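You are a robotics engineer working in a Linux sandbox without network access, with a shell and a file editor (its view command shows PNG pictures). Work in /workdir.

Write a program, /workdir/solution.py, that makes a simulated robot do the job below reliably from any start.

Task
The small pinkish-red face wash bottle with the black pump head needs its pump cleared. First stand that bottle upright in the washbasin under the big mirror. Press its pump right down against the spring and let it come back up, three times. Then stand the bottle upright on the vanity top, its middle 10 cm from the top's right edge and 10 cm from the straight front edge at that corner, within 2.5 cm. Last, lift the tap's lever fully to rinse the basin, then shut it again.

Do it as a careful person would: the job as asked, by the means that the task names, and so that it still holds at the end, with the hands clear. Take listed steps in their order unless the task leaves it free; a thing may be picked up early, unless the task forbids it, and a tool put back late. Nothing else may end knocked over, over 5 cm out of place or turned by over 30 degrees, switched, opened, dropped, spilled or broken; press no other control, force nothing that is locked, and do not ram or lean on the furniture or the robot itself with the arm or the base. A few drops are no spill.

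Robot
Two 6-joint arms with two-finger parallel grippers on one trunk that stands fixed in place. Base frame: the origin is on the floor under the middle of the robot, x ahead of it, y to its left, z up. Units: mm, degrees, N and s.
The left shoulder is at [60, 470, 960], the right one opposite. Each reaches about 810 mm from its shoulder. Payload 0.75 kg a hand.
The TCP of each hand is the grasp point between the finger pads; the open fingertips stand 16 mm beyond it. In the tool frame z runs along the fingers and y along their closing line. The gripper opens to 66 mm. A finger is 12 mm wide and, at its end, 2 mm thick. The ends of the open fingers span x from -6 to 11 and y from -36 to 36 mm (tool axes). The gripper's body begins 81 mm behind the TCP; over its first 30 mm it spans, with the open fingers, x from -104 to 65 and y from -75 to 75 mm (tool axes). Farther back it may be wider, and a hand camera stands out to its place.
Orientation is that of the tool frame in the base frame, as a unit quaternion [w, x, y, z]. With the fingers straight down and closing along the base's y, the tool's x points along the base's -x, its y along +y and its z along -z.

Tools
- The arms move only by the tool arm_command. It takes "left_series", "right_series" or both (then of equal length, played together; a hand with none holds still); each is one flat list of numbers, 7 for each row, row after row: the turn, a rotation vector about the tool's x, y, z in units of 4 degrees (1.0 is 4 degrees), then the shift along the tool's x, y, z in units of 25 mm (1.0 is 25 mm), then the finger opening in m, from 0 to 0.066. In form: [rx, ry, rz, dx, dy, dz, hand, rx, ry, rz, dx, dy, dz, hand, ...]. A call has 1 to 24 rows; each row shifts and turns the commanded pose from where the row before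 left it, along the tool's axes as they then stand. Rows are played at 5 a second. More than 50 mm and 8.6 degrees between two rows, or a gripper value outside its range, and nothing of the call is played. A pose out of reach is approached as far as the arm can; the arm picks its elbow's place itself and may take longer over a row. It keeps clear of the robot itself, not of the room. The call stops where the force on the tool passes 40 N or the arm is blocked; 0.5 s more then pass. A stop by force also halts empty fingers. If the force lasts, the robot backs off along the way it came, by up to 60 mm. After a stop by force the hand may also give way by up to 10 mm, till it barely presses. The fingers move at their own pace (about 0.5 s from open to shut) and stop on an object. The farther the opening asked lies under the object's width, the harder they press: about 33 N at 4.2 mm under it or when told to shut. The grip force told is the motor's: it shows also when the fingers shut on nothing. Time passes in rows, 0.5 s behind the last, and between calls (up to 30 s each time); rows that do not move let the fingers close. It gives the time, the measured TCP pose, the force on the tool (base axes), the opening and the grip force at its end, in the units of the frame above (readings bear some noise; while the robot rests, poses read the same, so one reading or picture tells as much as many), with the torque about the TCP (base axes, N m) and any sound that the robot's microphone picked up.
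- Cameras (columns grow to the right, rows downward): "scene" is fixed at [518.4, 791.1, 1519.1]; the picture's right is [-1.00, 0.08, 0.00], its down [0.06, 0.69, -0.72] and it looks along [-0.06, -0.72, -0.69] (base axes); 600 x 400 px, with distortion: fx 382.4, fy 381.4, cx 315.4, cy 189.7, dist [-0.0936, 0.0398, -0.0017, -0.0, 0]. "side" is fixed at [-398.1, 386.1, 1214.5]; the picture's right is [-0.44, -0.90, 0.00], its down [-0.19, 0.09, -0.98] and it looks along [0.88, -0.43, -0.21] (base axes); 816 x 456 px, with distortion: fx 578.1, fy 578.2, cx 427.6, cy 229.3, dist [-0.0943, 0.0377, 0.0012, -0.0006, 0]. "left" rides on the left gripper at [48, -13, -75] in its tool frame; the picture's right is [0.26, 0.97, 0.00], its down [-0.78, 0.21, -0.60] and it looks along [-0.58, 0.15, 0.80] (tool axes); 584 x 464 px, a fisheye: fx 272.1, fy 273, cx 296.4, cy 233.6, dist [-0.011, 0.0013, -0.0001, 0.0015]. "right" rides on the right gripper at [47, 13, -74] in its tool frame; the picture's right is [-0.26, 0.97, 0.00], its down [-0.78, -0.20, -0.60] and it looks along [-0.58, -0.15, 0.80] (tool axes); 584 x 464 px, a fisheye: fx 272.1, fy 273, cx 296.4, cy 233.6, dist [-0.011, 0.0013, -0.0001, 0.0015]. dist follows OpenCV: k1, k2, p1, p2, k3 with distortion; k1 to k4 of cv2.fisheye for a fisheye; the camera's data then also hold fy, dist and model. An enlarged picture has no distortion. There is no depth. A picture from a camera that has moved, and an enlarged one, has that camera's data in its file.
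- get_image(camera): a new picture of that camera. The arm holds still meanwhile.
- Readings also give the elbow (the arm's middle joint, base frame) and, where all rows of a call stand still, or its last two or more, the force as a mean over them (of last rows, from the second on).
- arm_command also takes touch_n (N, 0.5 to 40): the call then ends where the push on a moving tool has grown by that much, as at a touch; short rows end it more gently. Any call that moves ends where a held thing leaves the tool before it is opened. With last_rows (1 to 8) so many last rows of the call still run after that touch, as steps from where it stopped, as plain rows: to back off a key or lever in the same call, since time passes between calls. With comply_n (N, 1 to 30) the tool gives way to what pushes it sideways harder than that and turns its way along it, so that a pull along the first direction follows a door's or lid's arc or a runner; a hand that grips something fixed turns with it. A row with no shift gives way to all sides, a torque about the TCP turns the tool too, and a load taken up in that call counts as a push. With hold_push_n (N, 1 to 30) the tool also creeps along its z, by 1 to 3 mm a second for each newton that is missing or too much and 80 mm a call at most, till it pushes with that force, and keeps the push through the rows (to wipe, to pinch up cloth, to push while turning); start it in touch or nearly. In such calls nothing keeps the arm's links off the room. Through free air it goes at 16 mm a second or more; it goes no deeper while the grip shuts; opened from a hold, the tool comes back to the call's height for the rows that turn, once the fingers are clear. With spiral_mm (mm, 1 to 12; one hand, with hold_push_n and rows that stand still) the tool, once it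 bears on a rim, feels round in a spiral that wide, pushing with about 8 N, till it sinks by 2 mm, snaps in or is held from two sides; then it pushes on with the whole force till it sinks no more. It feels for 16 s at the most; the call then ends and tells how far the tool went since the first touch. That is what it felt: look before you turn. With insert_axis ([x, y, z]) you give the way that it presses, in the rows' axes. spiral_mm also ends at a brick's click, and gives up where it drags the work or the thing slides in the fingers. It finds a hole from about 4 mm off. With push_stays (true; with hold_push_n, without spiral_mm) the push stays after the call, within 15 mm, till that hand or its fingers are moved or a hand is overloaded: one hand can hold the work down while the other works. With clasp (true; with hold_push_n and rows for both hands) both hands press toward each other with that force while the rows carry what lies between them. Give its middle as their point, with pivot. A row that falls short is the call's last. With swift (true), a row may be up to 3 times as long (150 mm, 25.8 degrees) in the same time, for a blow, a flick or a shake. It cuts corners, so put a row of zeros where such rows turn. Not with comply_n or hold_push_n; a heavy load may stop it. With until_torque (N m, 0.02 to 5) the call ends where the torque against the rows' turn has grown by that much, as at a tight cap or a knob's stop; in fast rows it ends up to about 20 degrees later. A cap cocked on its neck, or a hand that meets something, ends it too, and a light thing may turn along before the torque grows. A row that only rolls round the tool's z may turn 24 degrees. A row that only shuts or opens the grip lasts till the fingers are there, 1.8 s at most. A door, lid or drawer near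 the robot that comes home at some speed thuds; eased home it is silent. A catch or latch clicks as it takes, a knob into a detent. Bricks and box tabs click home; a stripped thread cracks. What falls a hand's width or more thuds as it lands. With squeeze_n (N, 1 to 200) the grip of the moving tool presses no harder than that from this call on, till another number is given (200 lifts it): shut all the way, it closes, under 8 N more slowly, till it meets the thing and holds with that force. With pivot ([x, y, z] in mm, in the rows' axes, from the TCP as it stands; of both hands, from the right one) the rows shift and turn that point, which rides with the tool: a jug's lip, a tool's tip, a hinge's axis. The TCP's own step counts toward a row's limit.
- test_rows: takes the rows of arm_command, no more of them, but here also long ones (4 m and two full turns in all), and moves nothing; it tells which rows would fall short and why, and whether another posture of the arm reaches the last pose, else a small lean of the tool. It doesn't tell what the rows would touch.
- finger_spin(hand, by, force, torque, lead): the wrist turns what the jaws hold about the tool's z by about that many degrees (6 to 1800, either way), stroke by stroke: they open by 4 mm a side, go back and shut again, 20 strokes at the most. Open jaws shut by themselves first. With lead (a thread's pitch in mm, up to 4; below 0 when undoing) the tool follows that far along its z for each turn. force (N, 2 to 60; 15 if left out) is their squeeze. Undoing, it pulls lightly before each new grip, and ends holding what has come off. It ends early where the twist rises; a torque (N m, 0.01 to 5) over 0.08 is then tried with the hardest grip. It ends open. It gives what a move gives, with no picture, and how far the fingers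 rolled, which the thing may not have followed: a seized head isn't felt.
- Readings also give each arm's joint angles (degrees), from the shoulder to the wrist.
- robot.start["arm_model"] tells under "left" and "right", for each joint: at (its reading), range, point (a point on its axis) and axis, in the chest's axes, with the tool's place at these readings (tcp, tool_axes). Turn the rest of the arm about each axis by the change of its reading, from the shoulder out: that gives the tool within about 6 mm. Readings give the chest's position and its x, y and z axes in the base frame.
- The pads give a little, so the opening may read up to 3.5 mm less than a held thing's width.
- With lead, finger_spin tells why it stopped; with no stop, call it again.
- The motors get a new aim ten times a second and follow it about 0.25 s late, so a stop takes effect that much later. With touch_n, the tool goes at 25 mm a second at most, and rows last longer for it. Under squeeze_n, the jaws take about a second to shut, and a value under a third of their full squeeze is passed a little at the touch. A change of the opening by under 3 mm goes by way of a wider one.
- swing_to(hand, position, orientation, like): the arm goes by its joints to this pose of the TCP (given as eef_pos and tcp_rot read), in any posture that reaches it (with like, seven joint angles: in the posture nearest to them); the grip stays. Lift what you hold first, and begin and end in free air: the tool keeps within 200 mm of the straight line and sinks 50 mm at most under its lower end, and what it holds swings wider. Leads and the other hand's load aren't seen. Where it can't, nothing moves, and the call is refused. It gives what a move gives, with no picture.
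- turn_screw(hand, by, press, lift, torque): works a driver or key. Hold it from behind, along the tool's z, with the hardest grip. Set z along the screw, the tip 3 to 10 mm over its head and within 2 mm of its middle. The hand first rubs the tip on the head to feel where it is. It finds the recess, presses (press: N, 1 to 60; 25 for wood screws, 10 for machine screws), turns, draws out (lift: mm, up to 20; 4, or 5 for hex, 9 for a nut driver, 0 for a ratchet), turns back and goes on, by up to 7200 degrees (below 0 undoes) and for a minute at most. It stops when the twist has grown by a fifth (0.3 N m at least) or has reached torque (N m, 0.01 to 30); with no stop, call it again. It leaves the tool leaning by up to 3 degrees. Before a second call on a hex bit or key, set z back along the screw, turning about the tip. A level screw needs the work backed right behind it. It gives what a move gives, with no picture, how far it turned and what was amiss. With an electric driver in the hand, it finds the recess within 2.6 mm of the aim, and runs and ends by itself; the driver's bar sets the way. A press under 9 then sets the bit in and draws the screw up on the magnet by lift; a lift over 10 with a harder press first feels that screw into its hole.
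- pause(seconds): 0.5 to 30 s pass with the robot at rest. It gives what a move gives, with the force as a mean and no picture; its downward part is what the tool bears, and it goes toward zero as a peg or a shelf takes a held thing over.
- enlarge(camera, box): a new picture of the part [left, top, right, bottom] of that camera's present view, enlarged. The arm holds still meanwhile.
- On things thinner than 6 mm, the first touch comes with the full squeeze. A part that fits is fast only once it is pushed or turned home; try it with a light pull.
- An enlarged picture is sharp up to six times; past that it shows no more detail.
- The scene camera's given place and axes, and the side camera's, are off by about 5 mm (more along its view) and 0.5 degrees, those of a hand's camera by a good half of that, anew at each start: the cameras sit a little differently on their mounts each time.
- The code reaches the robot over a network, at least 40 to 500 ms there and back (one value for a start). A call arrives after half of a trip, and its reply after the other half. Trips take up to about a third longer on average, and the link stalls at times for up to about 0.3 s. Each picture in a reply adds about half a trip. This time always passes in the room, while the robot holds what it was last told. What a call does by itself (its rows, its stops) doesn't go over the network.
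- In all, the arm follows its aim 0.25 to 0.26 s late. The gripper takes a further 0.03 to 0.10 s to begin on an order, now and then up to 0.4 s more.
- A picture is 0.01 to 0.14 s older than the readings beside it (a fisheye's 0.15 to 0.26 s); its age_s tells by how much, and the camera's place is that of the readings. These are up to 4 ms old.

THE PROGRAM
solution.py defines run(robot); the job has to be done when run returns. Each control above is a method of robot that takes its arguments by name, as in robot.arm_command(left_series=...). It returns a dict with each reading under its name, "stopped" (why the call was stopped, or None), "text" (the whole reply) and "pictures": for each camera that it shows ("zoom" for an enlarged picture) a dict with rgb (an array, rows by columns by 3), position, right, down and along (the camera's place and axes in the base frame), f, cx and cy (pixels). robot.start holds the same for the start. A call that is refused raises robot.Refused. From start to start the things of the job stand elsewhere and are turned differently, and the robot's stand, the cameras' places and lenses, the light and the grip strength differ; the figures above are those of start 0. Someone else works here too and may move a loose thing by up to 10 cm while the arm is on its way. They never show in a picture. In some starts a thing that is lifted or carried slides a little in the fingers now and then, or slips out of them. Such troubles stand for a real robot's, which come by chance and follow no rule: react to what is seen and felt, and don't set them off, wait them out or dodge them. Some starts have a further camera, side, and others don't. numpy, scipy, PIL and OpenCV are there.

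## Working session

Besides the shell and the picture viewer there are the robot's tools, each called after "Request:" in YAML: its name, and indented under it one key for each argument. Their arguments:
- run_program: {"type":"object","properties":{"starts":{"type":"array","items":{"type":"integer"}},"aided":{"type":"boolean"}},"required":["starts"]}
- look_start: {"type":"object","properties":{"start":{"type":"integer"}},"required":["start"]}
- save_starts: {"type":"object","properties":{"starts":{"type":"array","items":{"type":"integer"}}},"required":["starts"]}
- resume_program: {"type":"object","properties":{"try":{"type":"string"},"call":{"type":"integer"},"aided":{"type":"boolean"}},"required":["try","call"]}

Start 0 reads:
time: 0.0
left_eef_pos: [282.4, 213.9, 1154.8]
left_tcp_rot: [-0.003, 0.001, 1.0, 0.004]
left_force: [-0.2, 0.4, 0.6]
left_moment: [0.02, 0.05, 0.02]
left_finger_gap: 65.9
left_grip_force: 0.0
left_joint angles: [49.0, -0.6, 0.0, 72.3, 0.1, 108.9, 48.9]
left_elbow: [96.8, 427.1, 1260.9]
right_eef_pos: [300.6, -469.9, 1157.9]
right_tcp_rot: [-0.003, 0.002, 1.0, 0.001]
right_force: [0.1, -0.6, -0.3]
right_moment: [0.02, 0.0, -0.01]
right_finger_gap: 65.9
right_grip_force: 0.2
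right_joint angles: [0.0, -19.2, 0.0, 90.8, 0.1, 108.9, 0.1]
right_elbow: [18.0, -470.0, 1263.0]
chest position: [0.1, -0.0, 960.1]
chest axes: [[1.0, 0.0, 0.0], [0.0, 1.0, 0.0], [0.0, 0.0, 1.0]]
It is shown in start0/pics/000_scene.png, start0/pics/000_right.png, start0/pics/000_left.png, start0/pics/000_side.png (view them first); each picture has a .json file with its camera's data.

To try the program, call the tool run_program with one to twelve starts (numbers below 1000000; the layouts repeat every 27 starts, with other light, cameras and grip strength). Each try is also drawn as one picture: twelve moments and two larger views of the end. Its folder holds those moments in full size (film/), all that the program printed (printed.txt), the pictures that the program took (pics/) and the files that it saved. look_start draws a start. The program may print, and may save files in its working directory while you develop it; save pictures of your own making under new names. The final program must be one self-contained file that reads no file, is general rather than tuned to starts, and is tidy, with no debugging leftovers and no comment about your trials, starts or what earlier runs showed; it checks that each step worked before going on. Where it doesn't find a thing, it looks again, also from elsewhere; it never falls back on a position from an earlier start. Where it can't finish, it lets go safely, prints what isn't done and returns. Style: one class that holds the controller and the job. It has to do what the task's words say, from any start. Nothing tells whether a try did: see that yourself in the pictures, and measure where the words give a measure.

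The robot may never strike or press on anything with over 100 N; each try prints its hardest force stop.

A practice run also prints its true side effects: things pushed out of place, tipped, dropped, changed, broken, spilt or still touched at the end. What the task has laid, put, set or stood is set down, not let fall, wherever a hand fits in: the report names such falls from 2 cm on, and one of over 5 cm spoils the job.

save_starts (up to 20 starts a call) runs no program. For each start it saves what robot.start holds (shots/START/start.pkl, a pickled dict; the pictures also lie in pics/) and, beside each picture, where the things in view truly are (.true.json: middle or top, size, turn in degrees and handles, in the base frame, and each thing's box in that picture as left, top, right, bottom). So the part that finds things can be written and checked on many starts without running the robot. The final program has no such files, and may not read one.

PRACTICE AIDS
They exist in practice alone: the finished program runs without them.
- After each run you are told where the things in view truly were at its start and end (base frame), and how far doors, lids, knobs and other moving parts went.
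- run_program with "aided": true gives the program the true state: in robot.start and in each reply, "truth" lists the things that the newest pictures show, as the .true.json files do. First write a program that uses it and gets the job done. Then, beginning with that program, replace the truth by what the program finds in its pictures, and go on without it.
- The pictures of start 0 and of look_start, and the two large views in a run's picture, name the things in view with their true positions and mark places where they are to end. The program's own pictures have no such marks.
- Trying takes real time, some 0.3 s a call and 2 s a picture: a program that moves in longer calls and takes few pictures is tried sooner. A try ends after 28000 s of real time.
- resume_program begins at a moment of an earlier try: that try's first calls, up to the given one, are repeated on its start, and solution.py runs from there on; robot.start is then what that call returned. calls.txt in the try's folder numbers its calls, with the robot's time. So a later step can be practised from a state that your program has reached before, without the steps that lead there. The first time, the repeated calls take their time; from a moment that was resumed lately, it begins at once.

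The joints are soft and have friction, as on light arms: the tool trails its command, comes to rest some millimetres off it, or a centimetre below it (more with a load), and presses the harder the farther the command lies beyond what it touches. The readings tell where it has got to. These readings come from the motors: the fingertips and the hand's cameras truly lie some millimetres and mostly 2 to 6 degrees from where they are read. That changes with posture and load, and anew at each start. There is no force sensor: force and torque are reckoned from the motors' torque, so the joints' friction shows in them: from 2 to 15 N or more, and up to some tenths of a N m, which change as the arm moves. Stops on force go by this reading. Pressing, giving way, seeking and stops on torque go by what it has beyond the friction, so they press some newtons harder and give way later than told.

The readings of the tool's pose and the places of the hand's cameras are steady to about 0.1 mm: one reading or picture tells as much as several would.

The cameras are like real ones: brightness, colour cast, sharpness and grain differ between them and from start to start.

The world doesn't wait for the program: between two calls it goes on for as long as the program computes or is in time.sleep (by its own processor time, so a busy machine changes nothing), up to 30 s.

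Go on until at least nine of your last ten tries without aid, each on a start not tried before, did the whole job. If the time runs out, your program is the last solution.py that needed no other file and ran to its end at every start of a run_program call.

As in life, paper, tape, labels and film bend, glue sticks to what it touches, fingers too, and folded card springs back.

```bash
cd /workdir; ls -laR . | head -60; cat start0/pics/*.json
```

```text
.:
total 16
drwxr-xr-x  4 agent agent 4096 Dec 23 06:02 .
drwxr-xr-x 22 root  root  4096 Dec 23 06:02 ..
drwxr-xr-x  2 agent agent 4096 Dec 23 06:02 pics
drwxr-xr-x  3 agent agent 4096 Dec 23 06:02 start0

./pics:
total 8
drwxr-xr-x 2 agent agent 4096 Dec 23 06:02 .
drwxr-xr-x 4 agent agent 4096 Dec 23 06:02 ..

./start0:
total 12
drwxr-xr-x 3 agent agent 4096 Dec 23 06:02 .
drwxr-xr-x 4 agent agent 4096 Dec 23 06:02 ..
drwxr-xr-x 2 agent agent 4096 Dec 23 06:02 pics

./start0/pics:
total 1532
drwxr-xr-x 2 agent agent   4096 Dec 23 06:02 .
drwxr-xr-x 3 agent agent   4096 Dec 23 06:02 ..
-rw-r--r-- 1 agent agent    271 Jan  1  1970 000_left.json
-rw-r--r-- 1 agent agent 341595 Jan  1  1970 000_left.png
-rw-r--r-- 1 agent agent    273 Jan  1  1970 000_right.json
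-rw-r--r-- 1 agent agent 345934 Jan  1  1970 000_right.png
-rw-r--r-- 1 agent agent    272 Jan  1  1970 000_scene.json
-rw-r--r-- 1 agent agent 312431 Jan  1  1970 000_scene.png
-rw-r--r-- 1 agent agent    276 Jan  1  1970 000_side.json
-rw-r--r-- 1 agent agent 533382 Jan  1  1970 000_side.png
{"position": [235.1, 200.9, 1229.5], "right": [-0.255, 0.9669, 0.0086], "down": [0.7795, 0.2002, 0.5935], "along": [0.5721, 0.1581, -0.8049], "f": 272.1, "cx": 296.4, "cy": 233.6, "fy": 273.0, "dist": [-0.011, 0.0013, -0.0001, 0.0015], "model": "fisheye", "age_s": 0.175}{"position": [253.0, -457.9, 1232.1], "right": [0.2579, 0.9662, 0.0001], "down": [0.7787, -0.2079, 0.5919], "along": [0.5719, -0.1525, -0.806], "f": 272.1, "cx": 296.4, "cy": 233.6, "fy": 273.0, "dist": [-0.011, 0.0013, -0.0001, 0.0015], "model": "fisheye", "age_s": 0.182}{"position": [518.4, 791.1, 1519.1], "right": [-0.9968, 0.0796, 0.0], "down": [0.0553, 0.6923, -0.7195], "along": [-0.0573, -0.7172, -0.6945], "f": 382.4, "cx": 315.4, "cy": 189.7, "fy": 381.4, "dist": [-0.0936, 0.0398, -0.0017, -0.0, 0], "model": "radial", "age_s": 0.11}{"position": [-398.1, 386.1, 1214.5], "right": [-0.4433, -0.8964, 0.0], "down": [-0.1853, 0.0916, -0.9784], "along": [0.877, -0.4337, -0.2067], "f": 578.1, "cx": 427.6, "cy": 229.3, "fy": 578.2, "dist": [-0.0943, 0.0377, 0.0012, -0.0006, 0], "model": "radial", "age_s": 0.073}
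```

View /workdir/start0/pics/000_scene.png

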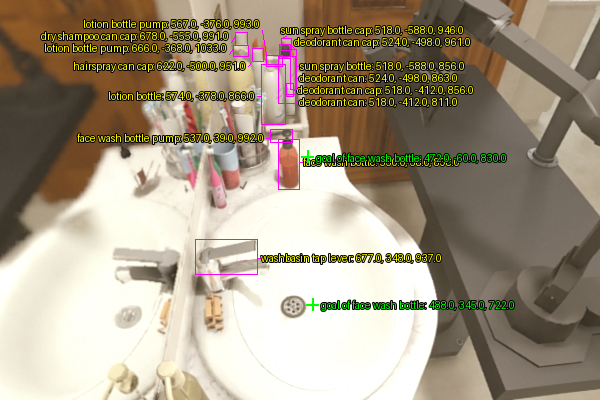

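View /workdir/start0/pics/000_side.png

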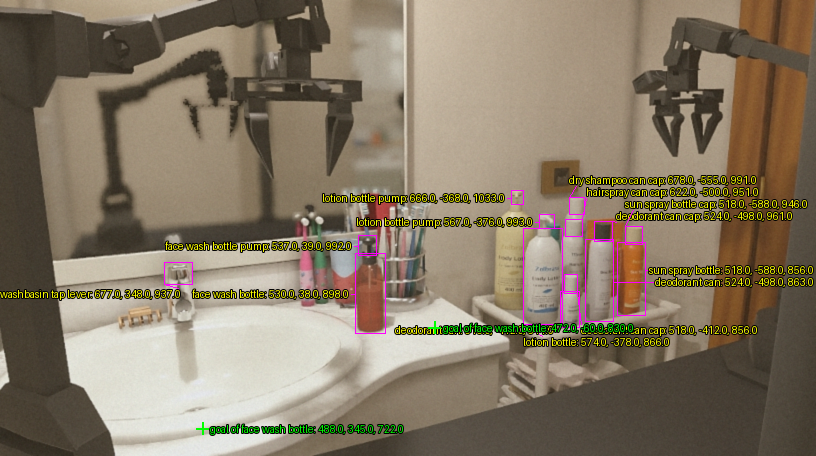

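View /workdir/start0/pics/000_left.png

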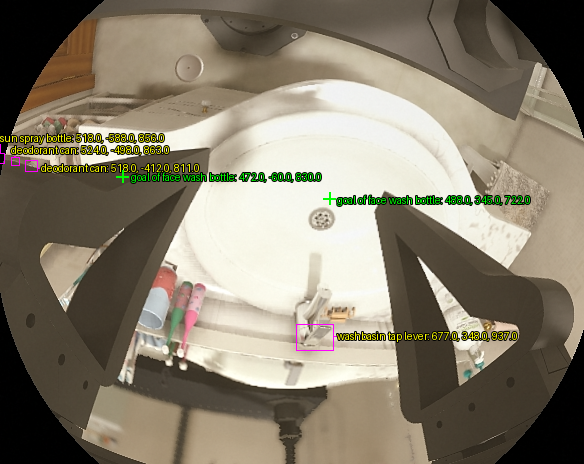

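View /workdir/start0/pics/000_right.png

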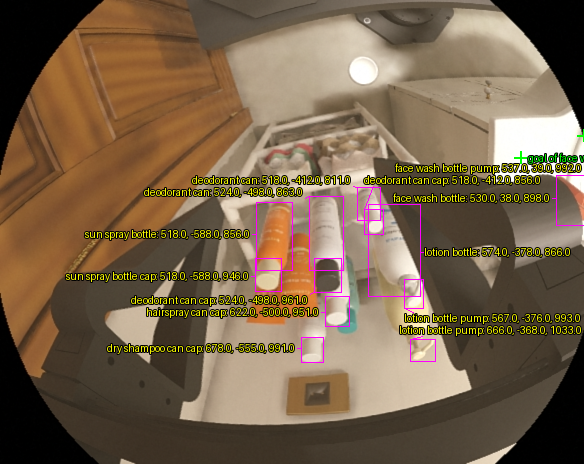

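Request:
save_starts:
  starts: [0,1,2,3,4,5,6,7,8,9,10,11,12,13,14,15,16,17,18,19]

```text
shots/0: start.pkl, pics/000_scene.true.json, pics/000_right.true.json, pics/000_left.true.json, pics/000_side.true.json
shots/1: start.pkl, pics/000_scene.true.json, pics/000_right.true.json, pics/000_left.true.json, pics/000_side.true.json
shots/2: start.pkl, pics/000_scene.true.json, pics/000_right.true.json, pics/000_left.true.json, pics/000_side.true.json
shots/3: start.pkl, pics/000_scene.true.json, pics/000_right.true.json, pics/000_left.true.json, pics/000_side.true.json
shots/4: start.pkl, pics/000_scene.true.json, pics/000_right.true.json, pics/000_left.true.json, pics/000_side.true.json
shots/5: start.pkl, pics/000_scene.true.json, pics/000_right.true.json, pics/000_left.true.json, pics/000_side.true.json
shots/6: start.pkl, pics/000_scene.true.json, pics/000_right.true.json, pics/000_left.true.json, pics/000_side.true.json
shots/7: start.pkl, pics/000_scene.true.json, pics/000_right.true.json, pics/000_left.true.json, pics/000_side.true.json
shots/8: start.pkl, pics/000_scene.true.json, pics/000_right.true.json, pics/000_left.true.json, pics/000_side.true.json
shots/9: start.pkl, pics/000_scene.true.json, pics/000_right.true.json, pics/000_left.true.json, pics/000_side.true.json
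shots/10: start.pkl, pics/000_scene.true.json, pics/000_right.true.json, pics/000_left.true.json, pics/000_side.true.json
shots/11: start.pkl, pics/000_scene.true.json, pics/000_right.true.json, pics/000_left.true.json, pics/000_side.true.json
shots/12: start.pkl, pics/000_scene.true.json, pics/000_right.true.json, pics/000_left.true.json, pics/000_side.true.json
shots/13: start.pkl, pics/000_scene.true.json, pics/000_right.true.json, pics/000_left.true.json, pics/000_side.true.json
shots/14: start.pkl, pics/000_scene.true.json, pics/000_right.true.json, pics/000_left.true.json, pics/000_side.true.json
shots/15: start.pkl, pics/000_scene.true.json, pics/000_right.true.json, pics/000_left.true.json, pics/000_side.true.json
shots/16: start.pkl, pics/000_scene.true.json, pics/000_right.true.json, pics/000_left.true.json, pics/000_side.true.json
shots/17: start.pkl, pics/000_scene.true.json, pics/000_right.true.json, pics/000_left.true.json, pics/000_side.true.json
shots/18: start.pkl, pics/000_scene.true.json, pics/000_right.true.json, pics/000_left.true.json, pics/000_side.true.json
shots/19: start.pkl, pics/000_scene.true.json, pics/000_right.true.json, pics/000_left.true.json, pics/000_side.true.json
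```

```bash
cd /workdir; nproc; free -g; python3 -c "import cv2, scipy, numpy, sys; print(cv2.__version__, scipy.__version__, numpy.__version__, sys.version)"; pip list 2>/dev/null
```

```text
2
               total        used        free      shared  buff/cache   available
Mem:               3           0           3           0           0           3
Swap:              0           0           0
4.12.0 1.16.1 2.3.5 3.13.15 (main, Aug  5 2026, 12:25:43) [GCC 15.3.0]
```

Request:
save_starts:
  starts: [20,21,22,23,24,25,26,27,28,29,30,31,32,33,34,35,36,37,38,39]

```text
shots/20: start.pkl, pics/000_scene.true.json, pics/000_right.true.json, pics/000_left.true.json, pics/000_side.true.json
shots/21: start.pkl, pics/000_scene.true.json, pics/000_right.true.json, pics/000_left.true.json, pics/000_side.true.json
shots/22: start.pkl, pics/000_scene.true.json, pics/000_right.true.json, pics/000_left.true.json, pics/000_side.true.json
shots/23: start.pkl, pics/000_scene.true.json, pics/000_right.true.json, pics/000_left.true.json, pics/000_side.true.json
shots/24: start.pkl, pics/000_scene.true.json, pics/000_right.true.json, pics/000_left.true.json, pics/000_side.true.json
shots/25: start.pkl, pics/000_scene.true.json, pics/000_right.true.json, pics/000_left.true.json, pics/000_side.true.json
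shots/26: start.pkl, pics/000_scene.true.json, pics/000_right.true.json, pics/000_left.true.json, pics/000_side.true.json
shots/27: start.pkl, pics/000_scene.true.json, pics/000_right.true.json, pics/000_left.true.json, pics/000_side.true.json
shots/28: start.pkl, pics/000_scene.true.json, pics/000_right.true.json, pics/000_left.true.json, pics/000_side.true.json
shots/29: start.pkl, pics/000_scene.true.json, pics/000_right.true.json, pics/000_left.true.json, pics/000_side.true.json
shots/30: start.pkl, pics/000_scene.true.json, pics/000_right.true.json, pics/000_left.true.json, pics/000_side.true.json
shots/31: start.pkl, pics/000_scene.true.json, pics/000_right.true.json, pics/000_left.true.json, pics/000_side.true.json
shots/32: start.pkl, pics/000_scene.true.json, pics/000_right.true.json, pics/000_left.true.json, pics/000_side.true.json
shots/33: start.pkl, pics/000_scene.true.json, pics/000_right.true.json, pics/000_left.true.json, pics/000_side.true.json
shots/34: start.pkl, pics/000_scene.true.json, pics/000_right.true.json, pics/000_left.true.json, pics/000_side.true.json
shots/35: start.pkl, pics/000_scene.true.json, pics/000_right.true.json, pics/000_left.true.json, pics/000_side.true.json
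shots/36: start.pkl, pics/000_scene.true.json, pics/000_right.true.json, pics/000_left.true.json, pics/000_side.true.json
shots/37: start.pkl, pics/000_scene.true.json, pics/000_right.true.json, pics/000_left.true.json, pics/000_side.true.json
shots/38: start.pkl, pics/000_scene.true.json, pics/000_right.true.json, pics/000_left.true.json, pics/000_side.true.json
shots/39: start.pkl, pics/000_scene.true.json, pics/000_right.true.json, pics/000_left.true.json, pics/000_side.true.json
```

```bash
cd /workdir; ls shots/0 shots/0/pics; cat shots/0/pics/000_scene.true.json; echo; python3 -c "
import pickle
d=pickle.load(open('shots/0/start.pkl','rb'))
for k,v in d.items():
    if k=='pictures':
        for c,p in v.items(): print(c,{a:(b if a!='rgb' else b.shape) for a,b in p.items()})
    else: print(k,':',v)
"
```

```text
shots/0:
pics
start.pkl

shots/0/pics:
000_left.json
000_left.png
000_left.true.json
000_right.json
000_right.png
000_right.true.json
000_scene.json
000_scene.png
000_scene.true.json
000_side.json
000_side.png
000_side.true.json
{"time_s": 0.0, "things": [{"name": "face wash bottle", "centre": [530.0, 38.0, 898.0], "size": [50.0, 50.0, 137.0], "yaw": 95.0, "tilt": 0, "foot_top_z": [830.0, 967.0], "box": [278, 139, 299, 189]}, {"name": "washbasin", "top": [488.0, 345.0, 722.0], "size": [182.0, 134.0], "yaw": -90.0}, {"name": "face wash bottle pump", "centre": [537.0, 39.0, 992.0], "handles": [[530.0, 38.0, 998.0]], "moves": "slides", "axis": [0.0, 0.0, -1.0], "now": -0.0, "shut_open": [0.0, 13.0], "box": [270, 129, 292, 142]}, {"name": "vanity right top", "top": [500.0, -50.0, 830.0], "size": [200.0, 220.0], "yaw": -90.0}, {"name": "washbasin tap lever", "centre": [677.0, 348.0, 937.0], "handles": [[612.0, 348.0, 960.0]], "moves": "turns", "axis": [0.0, 1.0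, 0.0], "pivot": [704.0, 348.0, 922.0], "now": -0.0, "shut_open": [0.0, 28.0], "box": [195, 239, 257, 274]}, {"name": "deodorant can cap", "centre": [524.0, -498.0, 961.0], "size": [36.0, 35.0, 35.0], "yaw": -80.0, "tilt": 0, "foot_top_z": [944.0, 979.0], "box": [279, 44, 290, 58]}, {"name": "sun spray bottle cap", "centre": [518.0, -588.0, 946.0], "size": [35.0, 35.0, 35.0], "yaw": -90.0, "tilt": 0, "foot_top_z": [929.0, 964.0], "box": [281, 38, 291, 50]}, {"name": "lotion bottle pump", "centre": [567.0, -376.0, 993.0], "handles": [[574.0, -378.0, 999.0]], "moves": "slides", "axis": [0.0, 0.0, -1.0], "now": -0.0, "shut_open": [0.0, 13.0], "box": [266, 55, 282, 66]}, {"name": "deodorant can cap", "centre": [518.0, -412.0, 856.0], "size": [26.0, 26.0, 35.0], "yaw": -90.0, "tilt": 0, "foot_top_z": [839.0, 874.0], "box": [286, 83, 293, 96]}, {"name": "deodorant can", "centre": [524.0, -498.0, 863.0], "size": [52.0, 52.0, 199.0], "yaw": -80.0, "tilt": 0, "foot_top_z": [764.0, 963.0], "box": [278, 56, 295, 103]}, {"name": "hairspray can cap", "centre": [622.0, -500.0, 951.0], "size": [36.0, 35.0, 35.0], "yaw": -90.0, "tilt": 0, "foot_top_z": [934.0, 969.0], "box": [252, 48, 263, 61]}, {"name": "sun spray bottle", "centre": [518.0, -588.0, 856.0], "size": [51.0, 51.0, 184.0], "yaw": -90.0, "tilt": 0, "foot_top_z": [764.0, 948.0], "box": [290, 49, 296, 89]}, {"name": "lotion bottle pump", "centre": [666.0, -368.0, 1033.0], "handles": [[672.0, -372.0, 1039.0]], "moves": "slides", "axis": [0.0, 0.0, -1.0], "now": -0.0, "shut_open": [0.0, 13.0], "box": [233, 45, 248, 56]}, {"name": "dry shampoo can cap", "centre": [678.0, -555.0, 991.0], "size": [36.0, 35.0, 35.0], "yaw": -90.0, "tilt": 0, "foot_top_z": [974.0, 1009.0], "box": [235, 32, 247, 45]}, {"name": "lotion bottle", "centre":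 [574.0, -378.0, 866.0], "size": [76.0, 65.0, 204.0], "yaw": -105.0, "tilt": 0, "foot_top_z": [764.0, 968.0], "box": [261, 64, 285, 124]}, {"name": "deodorant can", "centre": [518.0, -412.0, 811.0], "size": [38.0, 38.0, 94.0], "yaw": -90.0, "tilt": 0, "foot_top_z": [764.0, 858.0], "box": [285, 94, 295, 115]}]}
stopped : None
text : time: 0.0
left_eef_pos: [282.4, 213.9, 1154.8]
left_tcp_rot: [-0.003, 0.001, 1.0, 0.004]
left_force: [-0.2, 0.4, 0.6]
left_moment: [0.02, 0.05, 0.02]
left_finger_gap: 65.9
left_grip_force: 0.0
left_joint angles: [49.0, -0.6, 0.0, 72.3, 0.1, 108.9, 48.9]
left_elbow: [96.8, 427.1, 1260.9]
right_eef_pos: [300.6, -469.9, 1157.9]
right_tcp_rot: [-0.003, 0.002, 1.0, 0.001]
right_force: [0.1, -0.6, -0.3]
right_moment: [0.02, 0.0, -0.01]
right_finger_gap: 65.9
right_grip_force: 0.2
right_joint angles: [0.0, -19.2, 0.0, 90.8, 0.1, 108.9, 0.1]
right_elbow: [18.0, -470.0, 1263.0]
chest position: [0.1, -0.0, 960.1]
chest axes: [[1.0, 0.0, 0.0], [0.0, 1.0, 0.0], [0.0, 0.0, 1.0]]
time : 0.0
left_eef_pos : [282.4, 213.9, 1154.8]
left_tcp_rot : [-0.003, 0.001, 1.0, 0.004]
left_force : [-0.2, 0.4, 0.6]
left_moment : [0.02, 0.05, 0.02]
left_finger_gap : 65.9
left_grip_force : 0.0
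left_joint angles : [49.0, -0.6, 0.0, 72.3, 0.1, 108.9, 48.9]
left_elbow : [96.8, 427.1, 1260.9]
right_eef_pos : [300.6, -469.9, 1157.9]
right_tcp_rot : [-0.003, 0.002, 1.0, 0.001]
right_force : [0.1, -0.6, -0.3]
right_moment : [0.02, 0.0, -0.01]
right_finger_gap : 65.9
right_grip_force : 0.2
right_joint angles : [0.0, -19.2, 0.0, 90.8, 0.1, 108.9, 0.1]
right_elbow : [18.0, -470.0, 1263.0]
chest position : [0.1, -0.0, 960.1]
chest axes : [[1.0, 0.0, 0.0], [0.0, 1.0, 0.0], [0.0, 0.0, 1.0]]
scene {'position': array([ 518.4,  791.1, 1519.1]), 'right': array([-0.9968,  0.0796,  0.    ]), 'down': array([ 0.0553,  0.6923, -0.7195]), 'along': array([-0.0573, -0.7172, -0.6945]), 'f': 382.4, 'cx': 315.4, 'cy': 189.7, 'fy': 381.4, 'dist': array([-0.0936,  0.0398, -0.0017, -0.    ,  0.    ]), 'model': 'radial', 'age_s': 0.11, 'rgb': (400, 600, 3)}
right {'position': array([ 253. , -457.9, 1232.1]), 'right': array([2.579e-01, 9.662e-01, 1.000e-04]), 'down': array([ 0.7787, -0.2079,  0.5919]), 'along': array([ 0.5719, -0.1525, -0.806 ]), 'f': 272.1, 'cx': 296.4, 'cy': 233.6, 'fy': 273.0, 'dist': array([-0.011 ,  0.0013, -0.0001,  0.0015]), 'model': 'fisheye', 'age_s': 0.182, 'rgb': (464, 584, 3)}
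left {'position': array([ 235.1,  200.9, 1229.5]), 'right': array([-0.255 ,  0.9669,  0.0086]), 'down': array([0.7795, 0.2002, 0.5935]), 'along': array([ 0.5721,  0.1581, -0.8049]), 'f': 272.1, 'cx': 296.4, 'cy': 233.6, 'fy': 273.0, 'dist': array([-0.011 ,  0.0013, -0.0001,  0.0015]), 'model': 'fisheye', 'age_s': 0.175, 'rgb': (464, 584, 3)}
side {'position': array([-398.1,  386.1, 1214.5]), 'right': array([-0.4433, -0.8964,  0.    ]), 'down': array([-0.1853,  0.0916, -0.9784]), 'along': array([ 0.877 , -0.4337, -0.2067]), 'f': 578.1, 'cx': 427.6, 'cy': 229.3, 'fy': 578.2, 'dist': array([-0.0943,  0.0377,  0.0012, -0.0006,  0.    ]), 'model': 'radial', 'age_s': 0.073, 'rgb': (456, 816, 3)}
arm_model : {'left': {'at': [48.96, -0.56, 0.01, 72.28, 0.09, 108.93, 48.86], 'range': [[-175.0, 175.0], [-104.0, 70.0], [0.0, 0.0], [2.0, 178.0], [-175.0, 175.0], [-105.0, 126.0], [-175.0, 175.0]], 'point': [[60.0, 470.0, -48.0], [60.0, 470.0, 0.0], [60.0, 470.0, 0.0], [97.2, 427.3, 300.6], [221.9, 284.1, 363.3], [284.2, 212.4, 394.7], [283.3, 213.2, 289.9]], 'axis': [[0.0, 0.0, -1.0], [0.7542, 0.6566, 0.0], [0.0, 0.0, 0.0], [0.7542, 0.6566, 0.0], [-0.6235, 0.7162, -0.3137], [0.7546, 0.6562, -0.0015], [0.0086, -0.0076, 0.9999]], 'slides': [False, False, False, False, False, False, False], 'tcp': [282.6, 214.0, 194.9], 'tool_axes': [[-1.0, 0.0014, 0.0078], [0.0014, 1.0, 0.0076], [-0.0078, 0.0076, -0.9999]]}, 'right': {'at': [-0.04, -19.21, 0.0, 90.76, 0.11, 108.92, 0.1], 'range': [[-175.0, 175.0], [-104.0, 70.0], [0.0, 0.0], [2.0, 178.0], [-175.0, 175.0], [-105.0, 126.0], [-175.0, 175.0]], 'point': [[60.0, -470.0, -48.1], [60.0, -470.0, 0.0], [60.0, -470.0, 0.0], [17.5, -470.0, 302.9], [207.2, -470.1, 366.2], [302.1, -470.2, 397.9], [301.2, -470.0, 293.1]], 'axis': [[0.0, 0.0, 1.0], [0.0007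, 1.0, 0.0], [0.0, 0.0, 0.0], [0.0007, 1.0, 0.0], [0.9486, -0.0007, 0.3166], [0.0001, 1.0, 0.0018], [-0.0081, 0.0018, -1.0]], 'slides': [False, False, False, False, False, False, False], 'tcp': [300.5, -469.8, 198.1], 'tool_axes': [[-1.0, 0.0026, 0.0073], [0.0026, 1.0, 0.0018], [-0.0073, 0.0018, -1.0]]}}
```

```bash
cd /workdir; cat > summ.py <<'E'
import pickle, json, glob, numpy as np
for s in range(40):
    d=pickle.load(open(f'shots/{s}/start.pkl','rb'))
    th={}
    for f in glob.glob(f'shots/{s}/pics/*.true.json'):
        for t in json.load(open(f))['things']:
            th.setdefault(t['name'],t)
    b=th.get('face wash bottle',{}); p=th.get('face wash bottle pump',{}); w=th.get('washbasin',{}); v=th.get('vanity right top',{}); l=th.get('washbasin tap lever',{})
    print(s, 'B',b.get('centre'),b.get('yaw'),b.get('size'),'P',p.get('centre'),'W',w.get('top'),w.get('yaw'),'V',v.get('top'),v.get('yaw'),'L',l.get('pivot'),l.get('handles'), sorted(d['pictures']))
for s in range(40):
    d=pickle.load(open(f'shots/{s}/start.pkl','rb'))
    p=d['pictures']
    print(s,d['left_eef_pos'],d['right_eef_pos'],d['chest position'],p['scene']['position'],p['scene']['along'],p['scene']['f'],p['scene']['rgb'].shape,p['left']['f'],p['left']['rgb'].shape, p['side']['position'] if 'side' in p else None)
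E
python3 summ.py
```

```text
0 B [530.0, 38.0, 898.0] 95.0 [50.0, 50.0, 137.0] P [537.0, 39.0, 992.0] W [488.0, 345.0, 722.0] -90.0 V [500.0, -50.0, 830.0] -90.0 L [704.0, 348.0, 922.0] [[612.0, 348.0, 960.0]] ['left', 'right', 'scene', 'side']
1 B [533.0, -34.0, 898.0] 3.0 [50.0, 50.0, 137.0] P [533.0, -41.0, 992.0] W [488.0, 295.0, 722.0] -90.0 V [500.0, -100.0, 830.0] -90.0 L [704.0, 298.0, 922.0] [[612.0, 298.0, 960.0]] ['left', 'right', 'scene', 'side']
2 B [530.0, 14.0, 898.0] -40.0 [50.0, 50.0, 137.0] P [526.0, 9.0, 992.0] W [488.0, 345.0, 722.0] -90.0 V [500.0, -50.0, 830.0] -90.0 L [704.0, 348.0, 922.0] [[612.0, 348.0, 960.0]] ['left', 'right', 'scene', 'side']
3 B [538.0, -90.0, 898.0] 175.0 [50.0, 50.0, 137.0] P [539.0, -83.0, 992.0] W [488.0, 245.0, 722.0] -90.0 V [500.0, -150.0, 830.0] -90.0 L [704.0, 248.0, 922.0] [[612.0, 248.0, 960.0]] ['left', 'right', 'scene', 'side']
4 B [531.0, 1.0, 898.0] -150.0 [50.0, 50.0, 137.0] P [528.0, 7.0, 992.0] W [488.0, 345.0, 722.0] -90.0 V [500.0, -50.0, 830.0] -90.0 L [704.0, 348.0, 922.0] [[612.0, 348.0, 960.0]] ['left', 'right', 'scene', 'side']
5 B [581.0, -37.0, 898.0] -125.0 [50.0, 50.0, 137.0] P [575.0, -33.0, 992.0] W [538.0, 295.0, 722.0] -90.0 V [550.0, -100.0, 830.0] -90.0 L [754.0, 298.0, 922.0] [[662.0, 298.0, 960.0]] ['left', 'right', 'scene', 'side']
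6 B [530.0, 31.0, 898.0] -166.0 [50.0, 50.0, 137.0] P [528.0, 38.0, 992.0] W [488.0, 345.0, 722.0] -90.0 V [500.0, -50.0, 830.0] -90.0 L [704.0, 348.0, 922.0] [[612.0, 348.0, 960.0]] ['left', 'right', 'scene', 'side']
7 B [531.0, 15.0, 898.0] 19.0 [50.0, 50.0, 137.0] P [533.0, 9.0, 992.0] W [488.0, 345.0, 722.0] -90.0 V [500.0, -50.0, 830.0] -90.0 L [704.0, 348.0, 922.0] [[612.0, 348.0, 960.0]] ['left', 'right', 'scene', 'side']
8 B [536.0, 26.0, 898.0] 176.0 [50.0, 50.0, 137.0] P [537.0, 33.0, 992.0] W [488.0, 345.0, 722.0] -90.0 V [500.0, -50.0, 830.0] -90.0 L [704.0, 348.0, 922.0] [[612.0, 348.0, 960.0]] ['left', 'right', 'scene', 'side']
9 B [584.0, -42.0, 898.0] 85.0 [50.0, 50.0, 137.0] P [591.0, -43.0, 992.0] W [538.0, 295.0, 722.0] -90.0 V [550.0, -100.0, 830.0] -90.0 L [754.0, 298.0, 922.0] [[662.0, 298.0, 960.0]] ['left', 'right', 'scene', 'side']
10 B [535.0, 31.0, 898.0] 5.0 [50.0, 50.0, 137.0] P [536.0, 24.0, 992.0] W [488.0, 345.0, 722.0] -90.0 V [500.0, -50.0, 830.0] -90.0 L [704.0, 348.0, 922.0] [[612.0, 348.0, 960.0]] ['left', 'right', 'scene', 'side']
11 B [536.0, 26.0, 898.0] 3.0 [50.0, 50.0, 137.0] P [536.0, 19.0, 992.0] W [488.0, 345.0, 722.0] -90.0 V [500.0, -50.0, 830.0] -90.0 L [704.0, 348.0, 922.0] [[612.0, 348.0, 960.0]] ['left', 'right', 'scene', 'side']
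12 B [583.0, -29.0, 898.0] -179.0 [50.0, 50.0, 137.0] P [583.0, -22.0, 992.0] W [538.0, 295.0, 722.0] -90.0 V [550.0, -100.0, 830.0] -90.0 L [754.0, 298.0, 922.0] [[662.0, 298.0, 960.0]] ['left', 'right', 'scene', 'side']
13 B [531.0, 19.0, 898.0] -178.0 [50.0, 50.0, 137.0] P [531.0, 26.0, 992.0] W [488.0, 345.0, 722.0] -90.0 V [500.0, -50.0, 830.0] -90.0 L [704.0, 348.0, 922.0] [[612.0, 348.0, 960.0]] ['left', 'right', 'scene', 'side']
14 B [534.0, 19.0, 898.0] 100.0 [50.0, 50.0, 137.0] P [541.0, 20.0, 992.0] W [488.0, 345.0, 722.0] -90.0 V [500.0, -50.0, 830.0] -90.0 L [704.0, 348.0, 922.0] [[612.0, 348.0, 960.0]] ['left', 'right', 'scene', 'side']
15 B [531.0, 19.0, 898.0] 162.0 [50.0, 50.0, 137.0] P [533.0, 25.0, 992.0] W [488.0, 345.0, 722.0] -90.0 V [500.0, -50.0, 830.0] -90.0 L [704.0, 348.0, 922.0] [[612.0, 348.0, 960.0]] ['left', 'right', 'scene', 'side']
16 B [530.0, -69.0, 898.0] 2.0 [50.0, 50.0, 137.0] P [530.0, -76.0, 992.0] W [488.0, 245.0, 722.0] -90.0 V [500.0, -150.0, 830.0] -90.0 L [704.0, 248.0, 922.0] [[612.0, 248.0, 960.0]] ['left', 'right', 'scene', 'side']
17 B [530.0, 9.0, 898.0] -25.0 [50.0, 50.0, 137.0] P [527.0, 3.0, 992.0] W [488.0, 345.0, 722.0] -90.0 V [500.0, -50.0, 830.0] -90.0 L [704.0, 348.0, 922.0] [[612.0, 348.0, 960.0]] ['left', 'right', 'scene', 'side']
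18 B [533.0, 12.0, 898.0] -161.0 [50.0, 50.0, 137.0] P [531.0, 18.0, 992.0] W [488.0, 345.0, 722.0] -90.0 V [500.0, -50.0, 830.0] -90.0 L [704.0, 348.0, 922.0] [[612.0, 348.0, 960.0]] ['left', 'right', 'scene', 'side']
19 B [531.0, -40.0, 898.0] 179.0 [50.0, 50.0, 137.0] P [531.0, -33.0, 992.0] W [488.0, 295.0, 722.0] -90.0 V [500.0, -100.0, 830.0] -90.0 L [704.0, 298.0, 922.0] [[612.0, 298.0, 960.0]] ['left', 'right', 'scene', 'side']
20 B [534.0, 3.0, 898.0] 167.0 [50.0, 50.0, 137.0] P [536.0, 10.0, 992.0] W [488.0, 345.0, 722.0] -90.0 V [500.0, -50.0, 830.0] -90.0 L [704.0, 348.0, 922.0] [[612.0, 348.0, 960.0]] ['left', 'right', 'scene', 'side']
21 B [531.0, -97.0, 898.0] 92.0 [50.0, 50.0, 137.0] P [538.0, -97.0, 992.0] W [488.0, 245.0, 722.0] -90.0 V [500.0, -150.0, 830.0] -90.0 L [704.0, 248.0, 922.0] [[612.0, 248.0, 960.0]] ['left', 'right', 'scene', 'side']
22 B [532.0, 28.0, 898.0] -96.0 [50.0, 50.0, 137.0] P [525.0, 29.0, 992.0] W [488.0, 345.0, 722.0] -90.0 V [500.0, -50.0, 830.0] -90.0 L [704.0, 348.0, 922.0] [[612.0, 348.0, 960.0]] ['left', 'right', 'scene', 'side']
23 B [582.0, -18.0, 898.0] -67.0 [50.0, 50.0, 137.0] P [576.0, -21.0, 992.0] W [538.0, 295.0, 722.0] -90.0 V [550.0, -100.0, 830.0] -90.0 L [754.0, 298.0, 922.0] [[662.0, 298.0, 960.0]] ['left', 'right', 'scene', 'side']
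24 B [531.0, 36.0, 898.0] 84.0 [50.0, 50.0, 137.0] P [538.0, 35.0, 992.0] W [488.0, 345.0, 722.0] -90.0 V [500.0, -50.0, 830.0] -90.0 L [704.0, 348.0, 922.0] [[612.0, 348.0, 960.0]] ['left', 'right', 'scene', 'side']
25 B [535.0, 26.0, 898.0] 78.0 [50.0, 50.0, 137.0] P [542.0, 25.0, 992.0] W [488.0, 345.0, 722.0] -90.0 V [500.0, -50.0, 830.0] -90.0 L [704.0, 348.0, 922.0] [[612.0, 348.0, 960.0]] ['left', 'right', 'scene', 'side']
26 B [550.0, 20.0, 898.0] -90.0 [50.0, 50.0, 137.0] P [543.0, 20.0, 992.0] W [488.0, 345.0, 722.0] -90.0 V [500.0, -50.0, 830.0] -90.0 L [704.0, 348.0, 922.0] [[612.0, 348.0, 960.0]] ['left', 'right', 'scene', 'side']
27 B [530.0, 38.0, 898.0] 95.0 [50.0, 50.0, 137.0] P [537.0, 39.0, 992.0] W [488.0, 345.0, 722.0] -90.0 V [500.0, -50.0, 830.0] -90.0 L [704.0, 348.0, 922.0] [[612.0, 348.0, 960.0]] ['left', 'right', 'scene', 'side']
28 B [533.0, -34.0, 898.0] 3.0 [50.0, 50.0, 137.0] P [533.0, -41.0, 992.0] W [488.0, 295.0, 722.0] -90.0 V [500.0, -100.0, 830.0] -90.0 L [704.0, 298.0, 922.0] [[612.0, 298.0, 960.0]] ['left', 'right', 'scene', 'side']
29 B [530.0, 14.0, 898.0] -40.0 [50.0, 50.0, 137.0] P [526.0, 9.0, 992.0] W [488.0, 345.0, 722.0] -90.0 V [500.0, -50.0, 830.0] -90.0 L [704.0, 348.0, 922.0] [[612.0, 348.0, 960.0]] ['left', 'right', 'scene', 'side']
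30 B [538.0, -90.0, 898.0] 175.0 [50.0, 50.0, 137.0] P [539.0, -83.0, 992.0] W [488.0, 245.0, 722.0] -90.0 V [500.0, -150.0, 830.0] -90.0 L [704.0, 248.0, 922.0] [[612.0, 248.0, 960.0]] ['left', 'right', 'scene', 'side']
31 B [531.0, 1.0, 898.0] -150.0 [50.0, 50.0, 137.0] P [528.0, 7.0, 992.0] W [488.0, 345.0, 722.0] -90.0 V [500.0, -50.0, 830.0] -90.0 L [704.0, 348.0, 922.0] [[612.0, 348.0, 960.0]] ['left', 'right', 'scene', 'side']
32 B [581.0, -37.0, 898.0] -125.0 [50.0, 50.0, 137.0] P [575.0, -33.0, 992.0] W [538.0, 295.0, 722.0] -90.0 V [550.0, -100.0, 830.0] -90.0 L [754.0, 298.0, 922.0] [[662.0, 298.0, 960.0]] ['left', 'right', 'scene', 'side']
33 B [530.0, 31.0, 898.0] -166.0 [50.0, 50.0, 137.0] P [528.0, 38.0, 992.0] W [488.0, 345.0, 722.0] -90.0 V [500.0, -50.0, 830.0] -90.0 L [704.0, 348.0, 922.0] [[612.0, 348.0, 960.0]] ['left', 'right', 'scene', 'side']
34 B [531.0, 15.0, 898.0] 19.0 [50.0, 50.0, 137.0] P [533.0, 9.0, 992.0] W [488.0, 345.0, 722.0] -90.0 V [500.0, -50.0, 830.0] -90.0 L [704.0, 348.0, 922.0] [[612.0, 348.0, 960.0]] ['left', 'right', 'scene', 'side']
35 B [536.0, 26.0, 898.0] 176.0 [50.0, 50.0, 137.0] P [537.0, 33.0, 992.0] W [488.0, 345.0, 722.0] -90.0 V [500.0, -50.0, 830.0] -90.0 L [704.0, 348.0, 922.0] [[612.0, 348.0, 960.0]] ['left', 'right', 'scene', 'side']
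36 B [584.0, -42.0, 898.0] 85.0 [50.0, 50.0, 137.0] P [591.0, -43.0, 992.0] W [538.0, 295.0, 722.0] -90.0 V [550.0, -100.0, 830.0] -90.0 L [754.0, 298.0, 922.0] [[662.0, 298.0, 960.0]] ['left', 'right', 'scene', 'side']
37 B [535.0, 31.0, 898.0] 5.0 [50.0, 50.0, 137.0] P [536.0, 24.0, 992.0] W [488.0, 345.0, 722.0] -90.0 V [500.0, -50.0, 830.0] -90.0 L [704.0, 348.0, 922.0] [[612.0, 348.0, 960.0]] ['left', 'right', 'scene', 'side']
38 B [536.0, 26.0, 898.0] 3.0 [50.0, 50.0, 137.0] P [536.0, 19.0, 992.0] W [488.0, 345.0, 722.0] -90.0 V [500.0, -50.0, 830.0] -90.0 L [704.0, 348.0, 922.0] [[612.0, 348.0, 960.0]] ['left', 'right', 'scene', 'side']
39 B [583.0, -29.0, 898.0] -179.0 [50.0, 50.0, 137.0] P [583.0, -22.0, 992.0] W [538.0, 295.0, 722.0] -90.0 V [550.0, -100.0, 830.0] -90.0 L [754.0, 298.0, 922.0] [[662.0, 298.0, 960.0]] ['left', 'right', 'scene', 'side']
0 [282.4, 213.9, 1154.8] [300.6, -469.9, 1157.9] [0.1, -0.0, 960.1] [ 518.4  791.1 1519.1] [-0.0573 -0.7172 -0.6945] 382.4 (400, 600, 3) 272.1 (464, 584, 3) [-398.1  386.1 1214.5]
1 [279.4, 218.4, 1154.9] [300.5, -470.2, 1158.0] [0.0, 0.0, 959.9] [ 214.  -610.4 1704.6] [ 0.2481  0.6968 -0.673 ] 474.1 (400, 600, 3) 272.1 (464, 584, 3) [ 587.3  862.1 1241. ]
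2 [296.0, 295.8, 1156.1] [300.6, -470.1, 1157.8] [0.1, 0.0, 960.1] [ 516.2  800.9 1503.9] [-0.0555 -0.7299 -0.6813] 381.2 (400, 600, 3) 272.1 (464, 584, 3) [-460.   890.9 1272.8]
3 [255.0, 138.7, 1155.4] [300.8, -470.4, 1157.9] [-0.0, 0.0, 960.0] [ 245.3  540.4 1655.1] [ 0.267  -0.5681 -0.7784] 352.8 (400, 600, 3) 272.1 (464, 584, 3) [ 589.5  833.5 1162. ]
4 [311.5, 333.0, 1155.8] [300.4, -470.6, 1158.4] [-0.1, 0.0, 960.0] [  28.4  542.7 1653.2] [ 0.4528 -0.4311 -0.7805] 460.4 (400, 600, 3) 272.1 (464, 584, 3) [ 445.9  923.1 1226.9]
5 [280.5, 217.5, 1156.0] [300.6, -469.9, 1158.0] [0.2, -0.1, 960.1] [ 535.6  647.1 1638.4] [-0.018  -0.6028 -0.7977] 393.2 (400, 600, 3) 272.1 (464, 584, 3) [ 549.2 1208.3 1339.3]
6 [295.9, 296.7, 1155.7] [300.6, -470.4, 1158.0] [-0.0, 0.1, 960.0] [ 256.1  569.2 1731.8] [ 0.2587 -0.5123 -0.8189] 338.6 (400, 600, 3) 272.1 (464, 584, 3) [ 501.1  942.9 1124.7]
7 [293.8, 298.2, 1181.4] [300.8, -469.8, 1158.7] [0.0, 0.1, 960.2] [ 495.3 1004.2 1820.8] [-0.029  -0.6816 -0.7312] 515.6 (400, 600, 3) 272.1 (464, 584, 3) [ 169.8  846.6 1324.7]
8 [282.7, 214.7, 1156.1] [300.3, -470.3, 1158.5] [0.0, -0.0, 960.3] [ 242.4  847.7 1959.7] [ 0.188  -0.5984 -0.7788] 441.0 (400, 600, 3) 272.1 (464, 584, 3) [ 463.   914.6 1258.1]
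9 [295.1, 196.7, 1155.8] [300.4, -470.4, 1157.9] [-0.0, -0.2, 960.2] [ 452.7  742.1 1519.6] [ 0.0957 -0.7109 -0.6968] 378.7 (400, 600, 3) 272.1 (464, 584, 3) [-766.   973.9 1486.3]
10 [306.4, 285.4, 1156.3] [300.6, -469.6, 1158.0] [0.0, 0.1, 960.1] [ 599.2 1382.6 1975.3] [-0.0925 -0.7512 -0.6535] 515.6 (400, 600, 3) 272.1 (464, 584, 3) [ 442.7  922.1 1230.9]
11 [316.7, 273.8, 1155.1] [300.8, -470.2, 1158.6] [0.0, 0.1, 960.0] [ 252.   527.9 1761.6] [ 0.2597 -0.4744 -0.8411] 343.1 (400, 600, 3) 272.1 (464, 584, 3) [ 120.2 1144.7 1516.5]
12 [302.8, 185.1, 1155.2] [300.7, -470.1, 1158.7] [0.0, -0.1, 960.0] [ 488.8  654.8 1631.2] [ 0.0509 -0.6078 -0.7924] 390.1 (400, 600, 3) 272.1 (464, 584, 3) [ 166.7  834.2 1139.7]
13 [283.2, 213.0, 1154.6] [300.3, -470.1, 1158.6] [-0.1, -0.2, 959.9] [ 502.6  734.3 1597.7] [-0.0355 -0.6463 -0.7623] 388.9 (400, 600, 3) 272.1 (464, 584, 3) [ 172.  1253.1 1211.2]
14 [283.3, 213.1, 1182.5] [300.7, -470.2, 1158.1] [-0.2, 0.1, 960.0] [ 381.7  647.  1688.9] [ 0.1454 -0.5991 -0.7874] 318.0 (400, 600, 3) 272.1 (464, 584, 3) [ 563.4  937.6 1125.5]
15 [282.8, 214.1, 1155.1] [300.4, -469.8, 1158.6] [-0.0, -0.1, 959.9] [ 544.2  980.  1846.3] [-0.076  -0.6634 -0.7444] 515.6 (400, 600, 3) 272.1 (464, 584, 3) [ 554.3  930.1 1174.5]
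16 [299.0, 189.9, 1154.9] [300.8, -470.0, 1157.9] [0.1, -0.3, 959.9] [ 309.3 -660.  1684.2] [ 0.1348  0.7163 -0.6847] 448.8 (400, 600, 3) 272.1 (464, 584, 3) [ 447.8  848.3 1138.2]
17 [288.6, 303.7, 1180.5] [300.8, -469.7, 1158.3] [-0.1, -0.0, 959.9] [ 446.9 -618.4 1747.9] [-0.0375  0.699  -0.7142] 467.7 (400, 600, 3) 272.1 (464, 584, 3) [  34.6  834.5 1186.9]
18 [278.6, 219.3, 1155.5] [300.4, -470.3, 1158.7] [-0.0, 0.2, 960.1] [ 258.9 -566.2 1765.4] [ 0.1949  0.6775 -0.7092] 482.5 (400, 600, 3) 272.1 (464, 584, 3) [ 102.5  809.  1353.5]
19 [282.2, 214.7, 1155.3] [300.4, -469.9, 1158.4] [-0.1, 0.1, 960.2] [ 315.9  785.6 1429.2] [ 0.2093 -0.761  -0.614 ] 378.8 (400, 600, 3) 272.1 (464, 584, 3) [-208.4 1050.8 1224.3]
20 [272.3, 227.1, 1154.8] [300.4, -470.6, 1158.2] [-0.1, 0.0, 960.0] [ 600.   677.7 1646.8] [-0.1851 -0.5883 -0.7872] 394.6 (400, 600, 3) 272.1 (464, 584, 3) [ 264.3 1258.2 1271.6]
21 [282.9, 214.0, 1154.9] [300.9, -470.2, 1158.3] [-0.2, 0.2, 960.0] [ 533.3 -760.9 1591.6] [-0.1575  0.7657 -0.6236] 443.9 (400, 600, 3) 272.1 (464, 584, 3) [ 573.3  836.9 1156.9]
22 [282.6, 214.2, 1154.9] [300.7, -470.0, 1158.3] [-0.1, 0.2, 960.0] [ 299.1 1113.6 1649.3] [ 0.1401 -0.7786 -0.6117] 515.6 (400, 600, 3) 272.1 (464, 584, 3) [ -11.5  823.1 1123.2]
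23 [268.2, 231.5, 1182.6] [300.3, -470.2, 1158.4] [-0.0, -0.0, 959.9] [ 570.2  780.5 1452.3] [-0.1035 -0.766  -0.6344] 381.4 (400, 600, 3) 272.1 (464, 584, 3) [ 144.3 1184.5 1226.8]
24 [331.5, 371.0, 1155.7] [300.4, -469.6, 1158.8] [0.1, -0.0, 960.1] [-136.8  767.2 1867. ] [ 0.4515 -0.4947 -0.7426] 515.6 (400, 600, 3) 272.1 (464, 584, 3) [ 445.9  944.1 1122.1]
25 [290.1, 301.9, 1155.5] [300.4, -470.4, 1158.5] [0.0, 0.1, 959.9] [ 521.6 -675.8 1693.8] [-0.1423  0.6937 -0.7061] 410.1 (400, 600, 3) 272.1 (464, 584, 3) [ 223.9 1218.4 1391.1]
26 [270.9, 228.5, 1155.3] [300.4, -470.3, 1158.8] [0.1, 0.0, 960.0] [ 283.3  757.9 1542.4] [ 0.234  -0.6987 -0.6761] 335.6 (400, 600, 3) 272.1 (464, 584, 3) [ 409.9 1283.  1214.3]
27 [302.1, 289.8, 1155.4] [300.5, -469.7, 1158.0] [-0.0, -0.2, 959.9] [ 237.5 -675.1 1666.9] [ 0.2153  0.763  -0.6094] 507.9 (400, 600, 3) 272.1 (464, 584, 3) [ 306.6  926.1 1160.6]
28 [280.2, 217.3, 1155.0] [300.6, -470.5, 1157.9] [0.1, -0.1, 960.2] [ 161.8 -550.4 1729.9] [ 0.3063  0.645  -0.7002] 464.9 (400, 600, 3) 272.1 (464, 584, 3) [ 479.1  843.9 1324.9]
29 [311.4, 279.7, 1155.6] [300.6, -470.1, 1157.9] [0.1, 0.1, 960.1] [ 217.   487.4 1778.9] [ 0.2631 -0.3578 -0.896 ] 468.7 (400, 600, 3) 272.1 (464, 584, 3) [ 538.7  897.1 1301.3]
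30 [295.4, 196.6, 1155.6] [300.6, -470.4, 1158.0] [0.1, 0.1, 960.0] [ 229.2 -651.5 1668.8] [ 0.1998  0.7407 -0.6414] 509.6 (400, 600, 3) 272.1 (464, 584, 3) [ 579.7  786.4 1325.7]
31 [310.6, 281.7, 1155.6] [300.5, -470.7, 1158.5] [0.0, -0.0, 959.8] [ 538.2 1035.5 1778.1] [-0.0703 -0.7099 -0.7008] 515.6 (400, 600, 3) 272.1 (464, 584, 3) [ -54.9  794.  1143.6]
32 [273.7, 225.6, 1155.8] [300.8, -469.9, 1158.0] [0.1, -0.1, 960.1] [ 521.7 1060.4 1671.7] [-0.0115 -0.7781 -0.628 ] 515.6 (400, 600, 3) 272.1 (464, 584, 3) [ 206.2  837.6 1189.6]
33 [291.5, 300.8, 1155.8] [300.6, -470.5, 1157.9] [0.2, 0.2, 960.2] [ 490.   687.1 1648.3] [-0.0171 -0.5926 -0.8053] 394.2 (400, 600, 3) 272.1 (464, 584, 3) [ -92.2  765.8 1157.6]
34 [272.2, 226.7, 1155.4] [300.7, -469.8, 1158.8] [-0.1, 0.2, 959.8] [ 343.3 1038.9 1769.8] [ 0.114  -0.7078 -0.6971] 515.6 (400, 600, 3) 272.1 (464, 584, 3) [-316.6  446.9 1345. ]
35 [277.9, 220.3, 1155.7] [300.2, -470.3, 1158.4] [-0.0, -0.1, 960.1] [ 259.1  719.3 2063.1] [ 0.1746 -0.5083 -0.8433] 439.7 (400, 600, 3) 272.1 (464, 584, 3) [ 623.7  882.5 1309.2]
36 [289.2, 205.5, 1156.0] [300.5, -470.5, 1157.9] [0.0, -0.0, 959.9] [ 580.2  623.1 1658.6] [-0.0999 -0.5772 -0.8104] 399.2 (400, 600, 3) 272.1 (464, 584, 3) [ 230.2  838.6 1217.8]
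37 [299.4, 336.6, 1156.4] [300.5, -469.9, 1158.1] [-0.1, 0.1, 959.9] [ 478.8  697.2 1641.7] [ 0.015  -0.6008 -0.7992] 392.8 (400, 600, 3) 272.1 (464, 584, 3) [ 296.7 1246.3 1336.5]
38 [317.7, 331.2, 1155.2] [300.7, -470.1, 1158.5] [0.0, -0.1, 959.8] [ 200.3 -615.8 1703.2] [ 0.2542  0.7153 -0.651 ] 487.1 (400, 600, 3) 272.1 (464, 584, 3) [ 412.2  942.  1130.7]
39 [278.6, 220.0, 1182.4] [300.6, -469.9, 1158.5] [-0.1, -0.0, 960.1] [ 289.6  742.7 1477.6] [ 0.2809 -0.7032 -0.6532] 386.9 (400, 600, 3) 272.1 (464, 584, 3) [ 540.7 -195.5 1922.2]
```

```bash
cd /workdir; cat > mont.py <<'E'
import sys, cv2, numpy as np
def mont(files,out,cols=3,scale=1.0,labels=None):
    ims=[cv2.imread(f) if isinstance(f,str) else f for f in files]
    h=max(i.shape[0] for i in ims); w=max(i.shape[1] for i in ims)
    rows=(len(ims)+cols-1)//cols
    M=np.zeros((rows*h,cols*w,3),np.uint8)
    for k,i in enumerate(ims):
        i=i.copy()
        if labels: cv2.putText(i,str(labels[k]),(4,18),0,0.6,(0,255,0),2)
        M[(k//cols)*h:(k//cols)*h+i.shape[0],(k%cols)*w:(k%cols)*w+i.shape[1]]=i
    if scale!=1: M=cv2.resize(M,None,fx=scale,fy=scale,interpolation=cv2.INTER_AREA if scale<1 else cv2.INTER_CUBIC)
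    cv2.imwrite(out,M)
if __name__=='__main__':
    mont(sys.argv[4:],sys.argv[1],int(sys.argv[2]),float(sys.argv[3]),[f.split('/')[-1][:-4] if 'shots' not in f else f.split('/')[1] for f in sys.argv[4:]])
E
mkdir -p v; python3 mont.py v/a.png 3 1 shots/{1,3,4,7,10,14,17,21,24}/pics/000_scene.png;  python3 mont.py v/b.png 3 0.8 shots/{1,3,4,7,9,14,17,21,39}/pics/000_side.png
```

```text
(no output)
```

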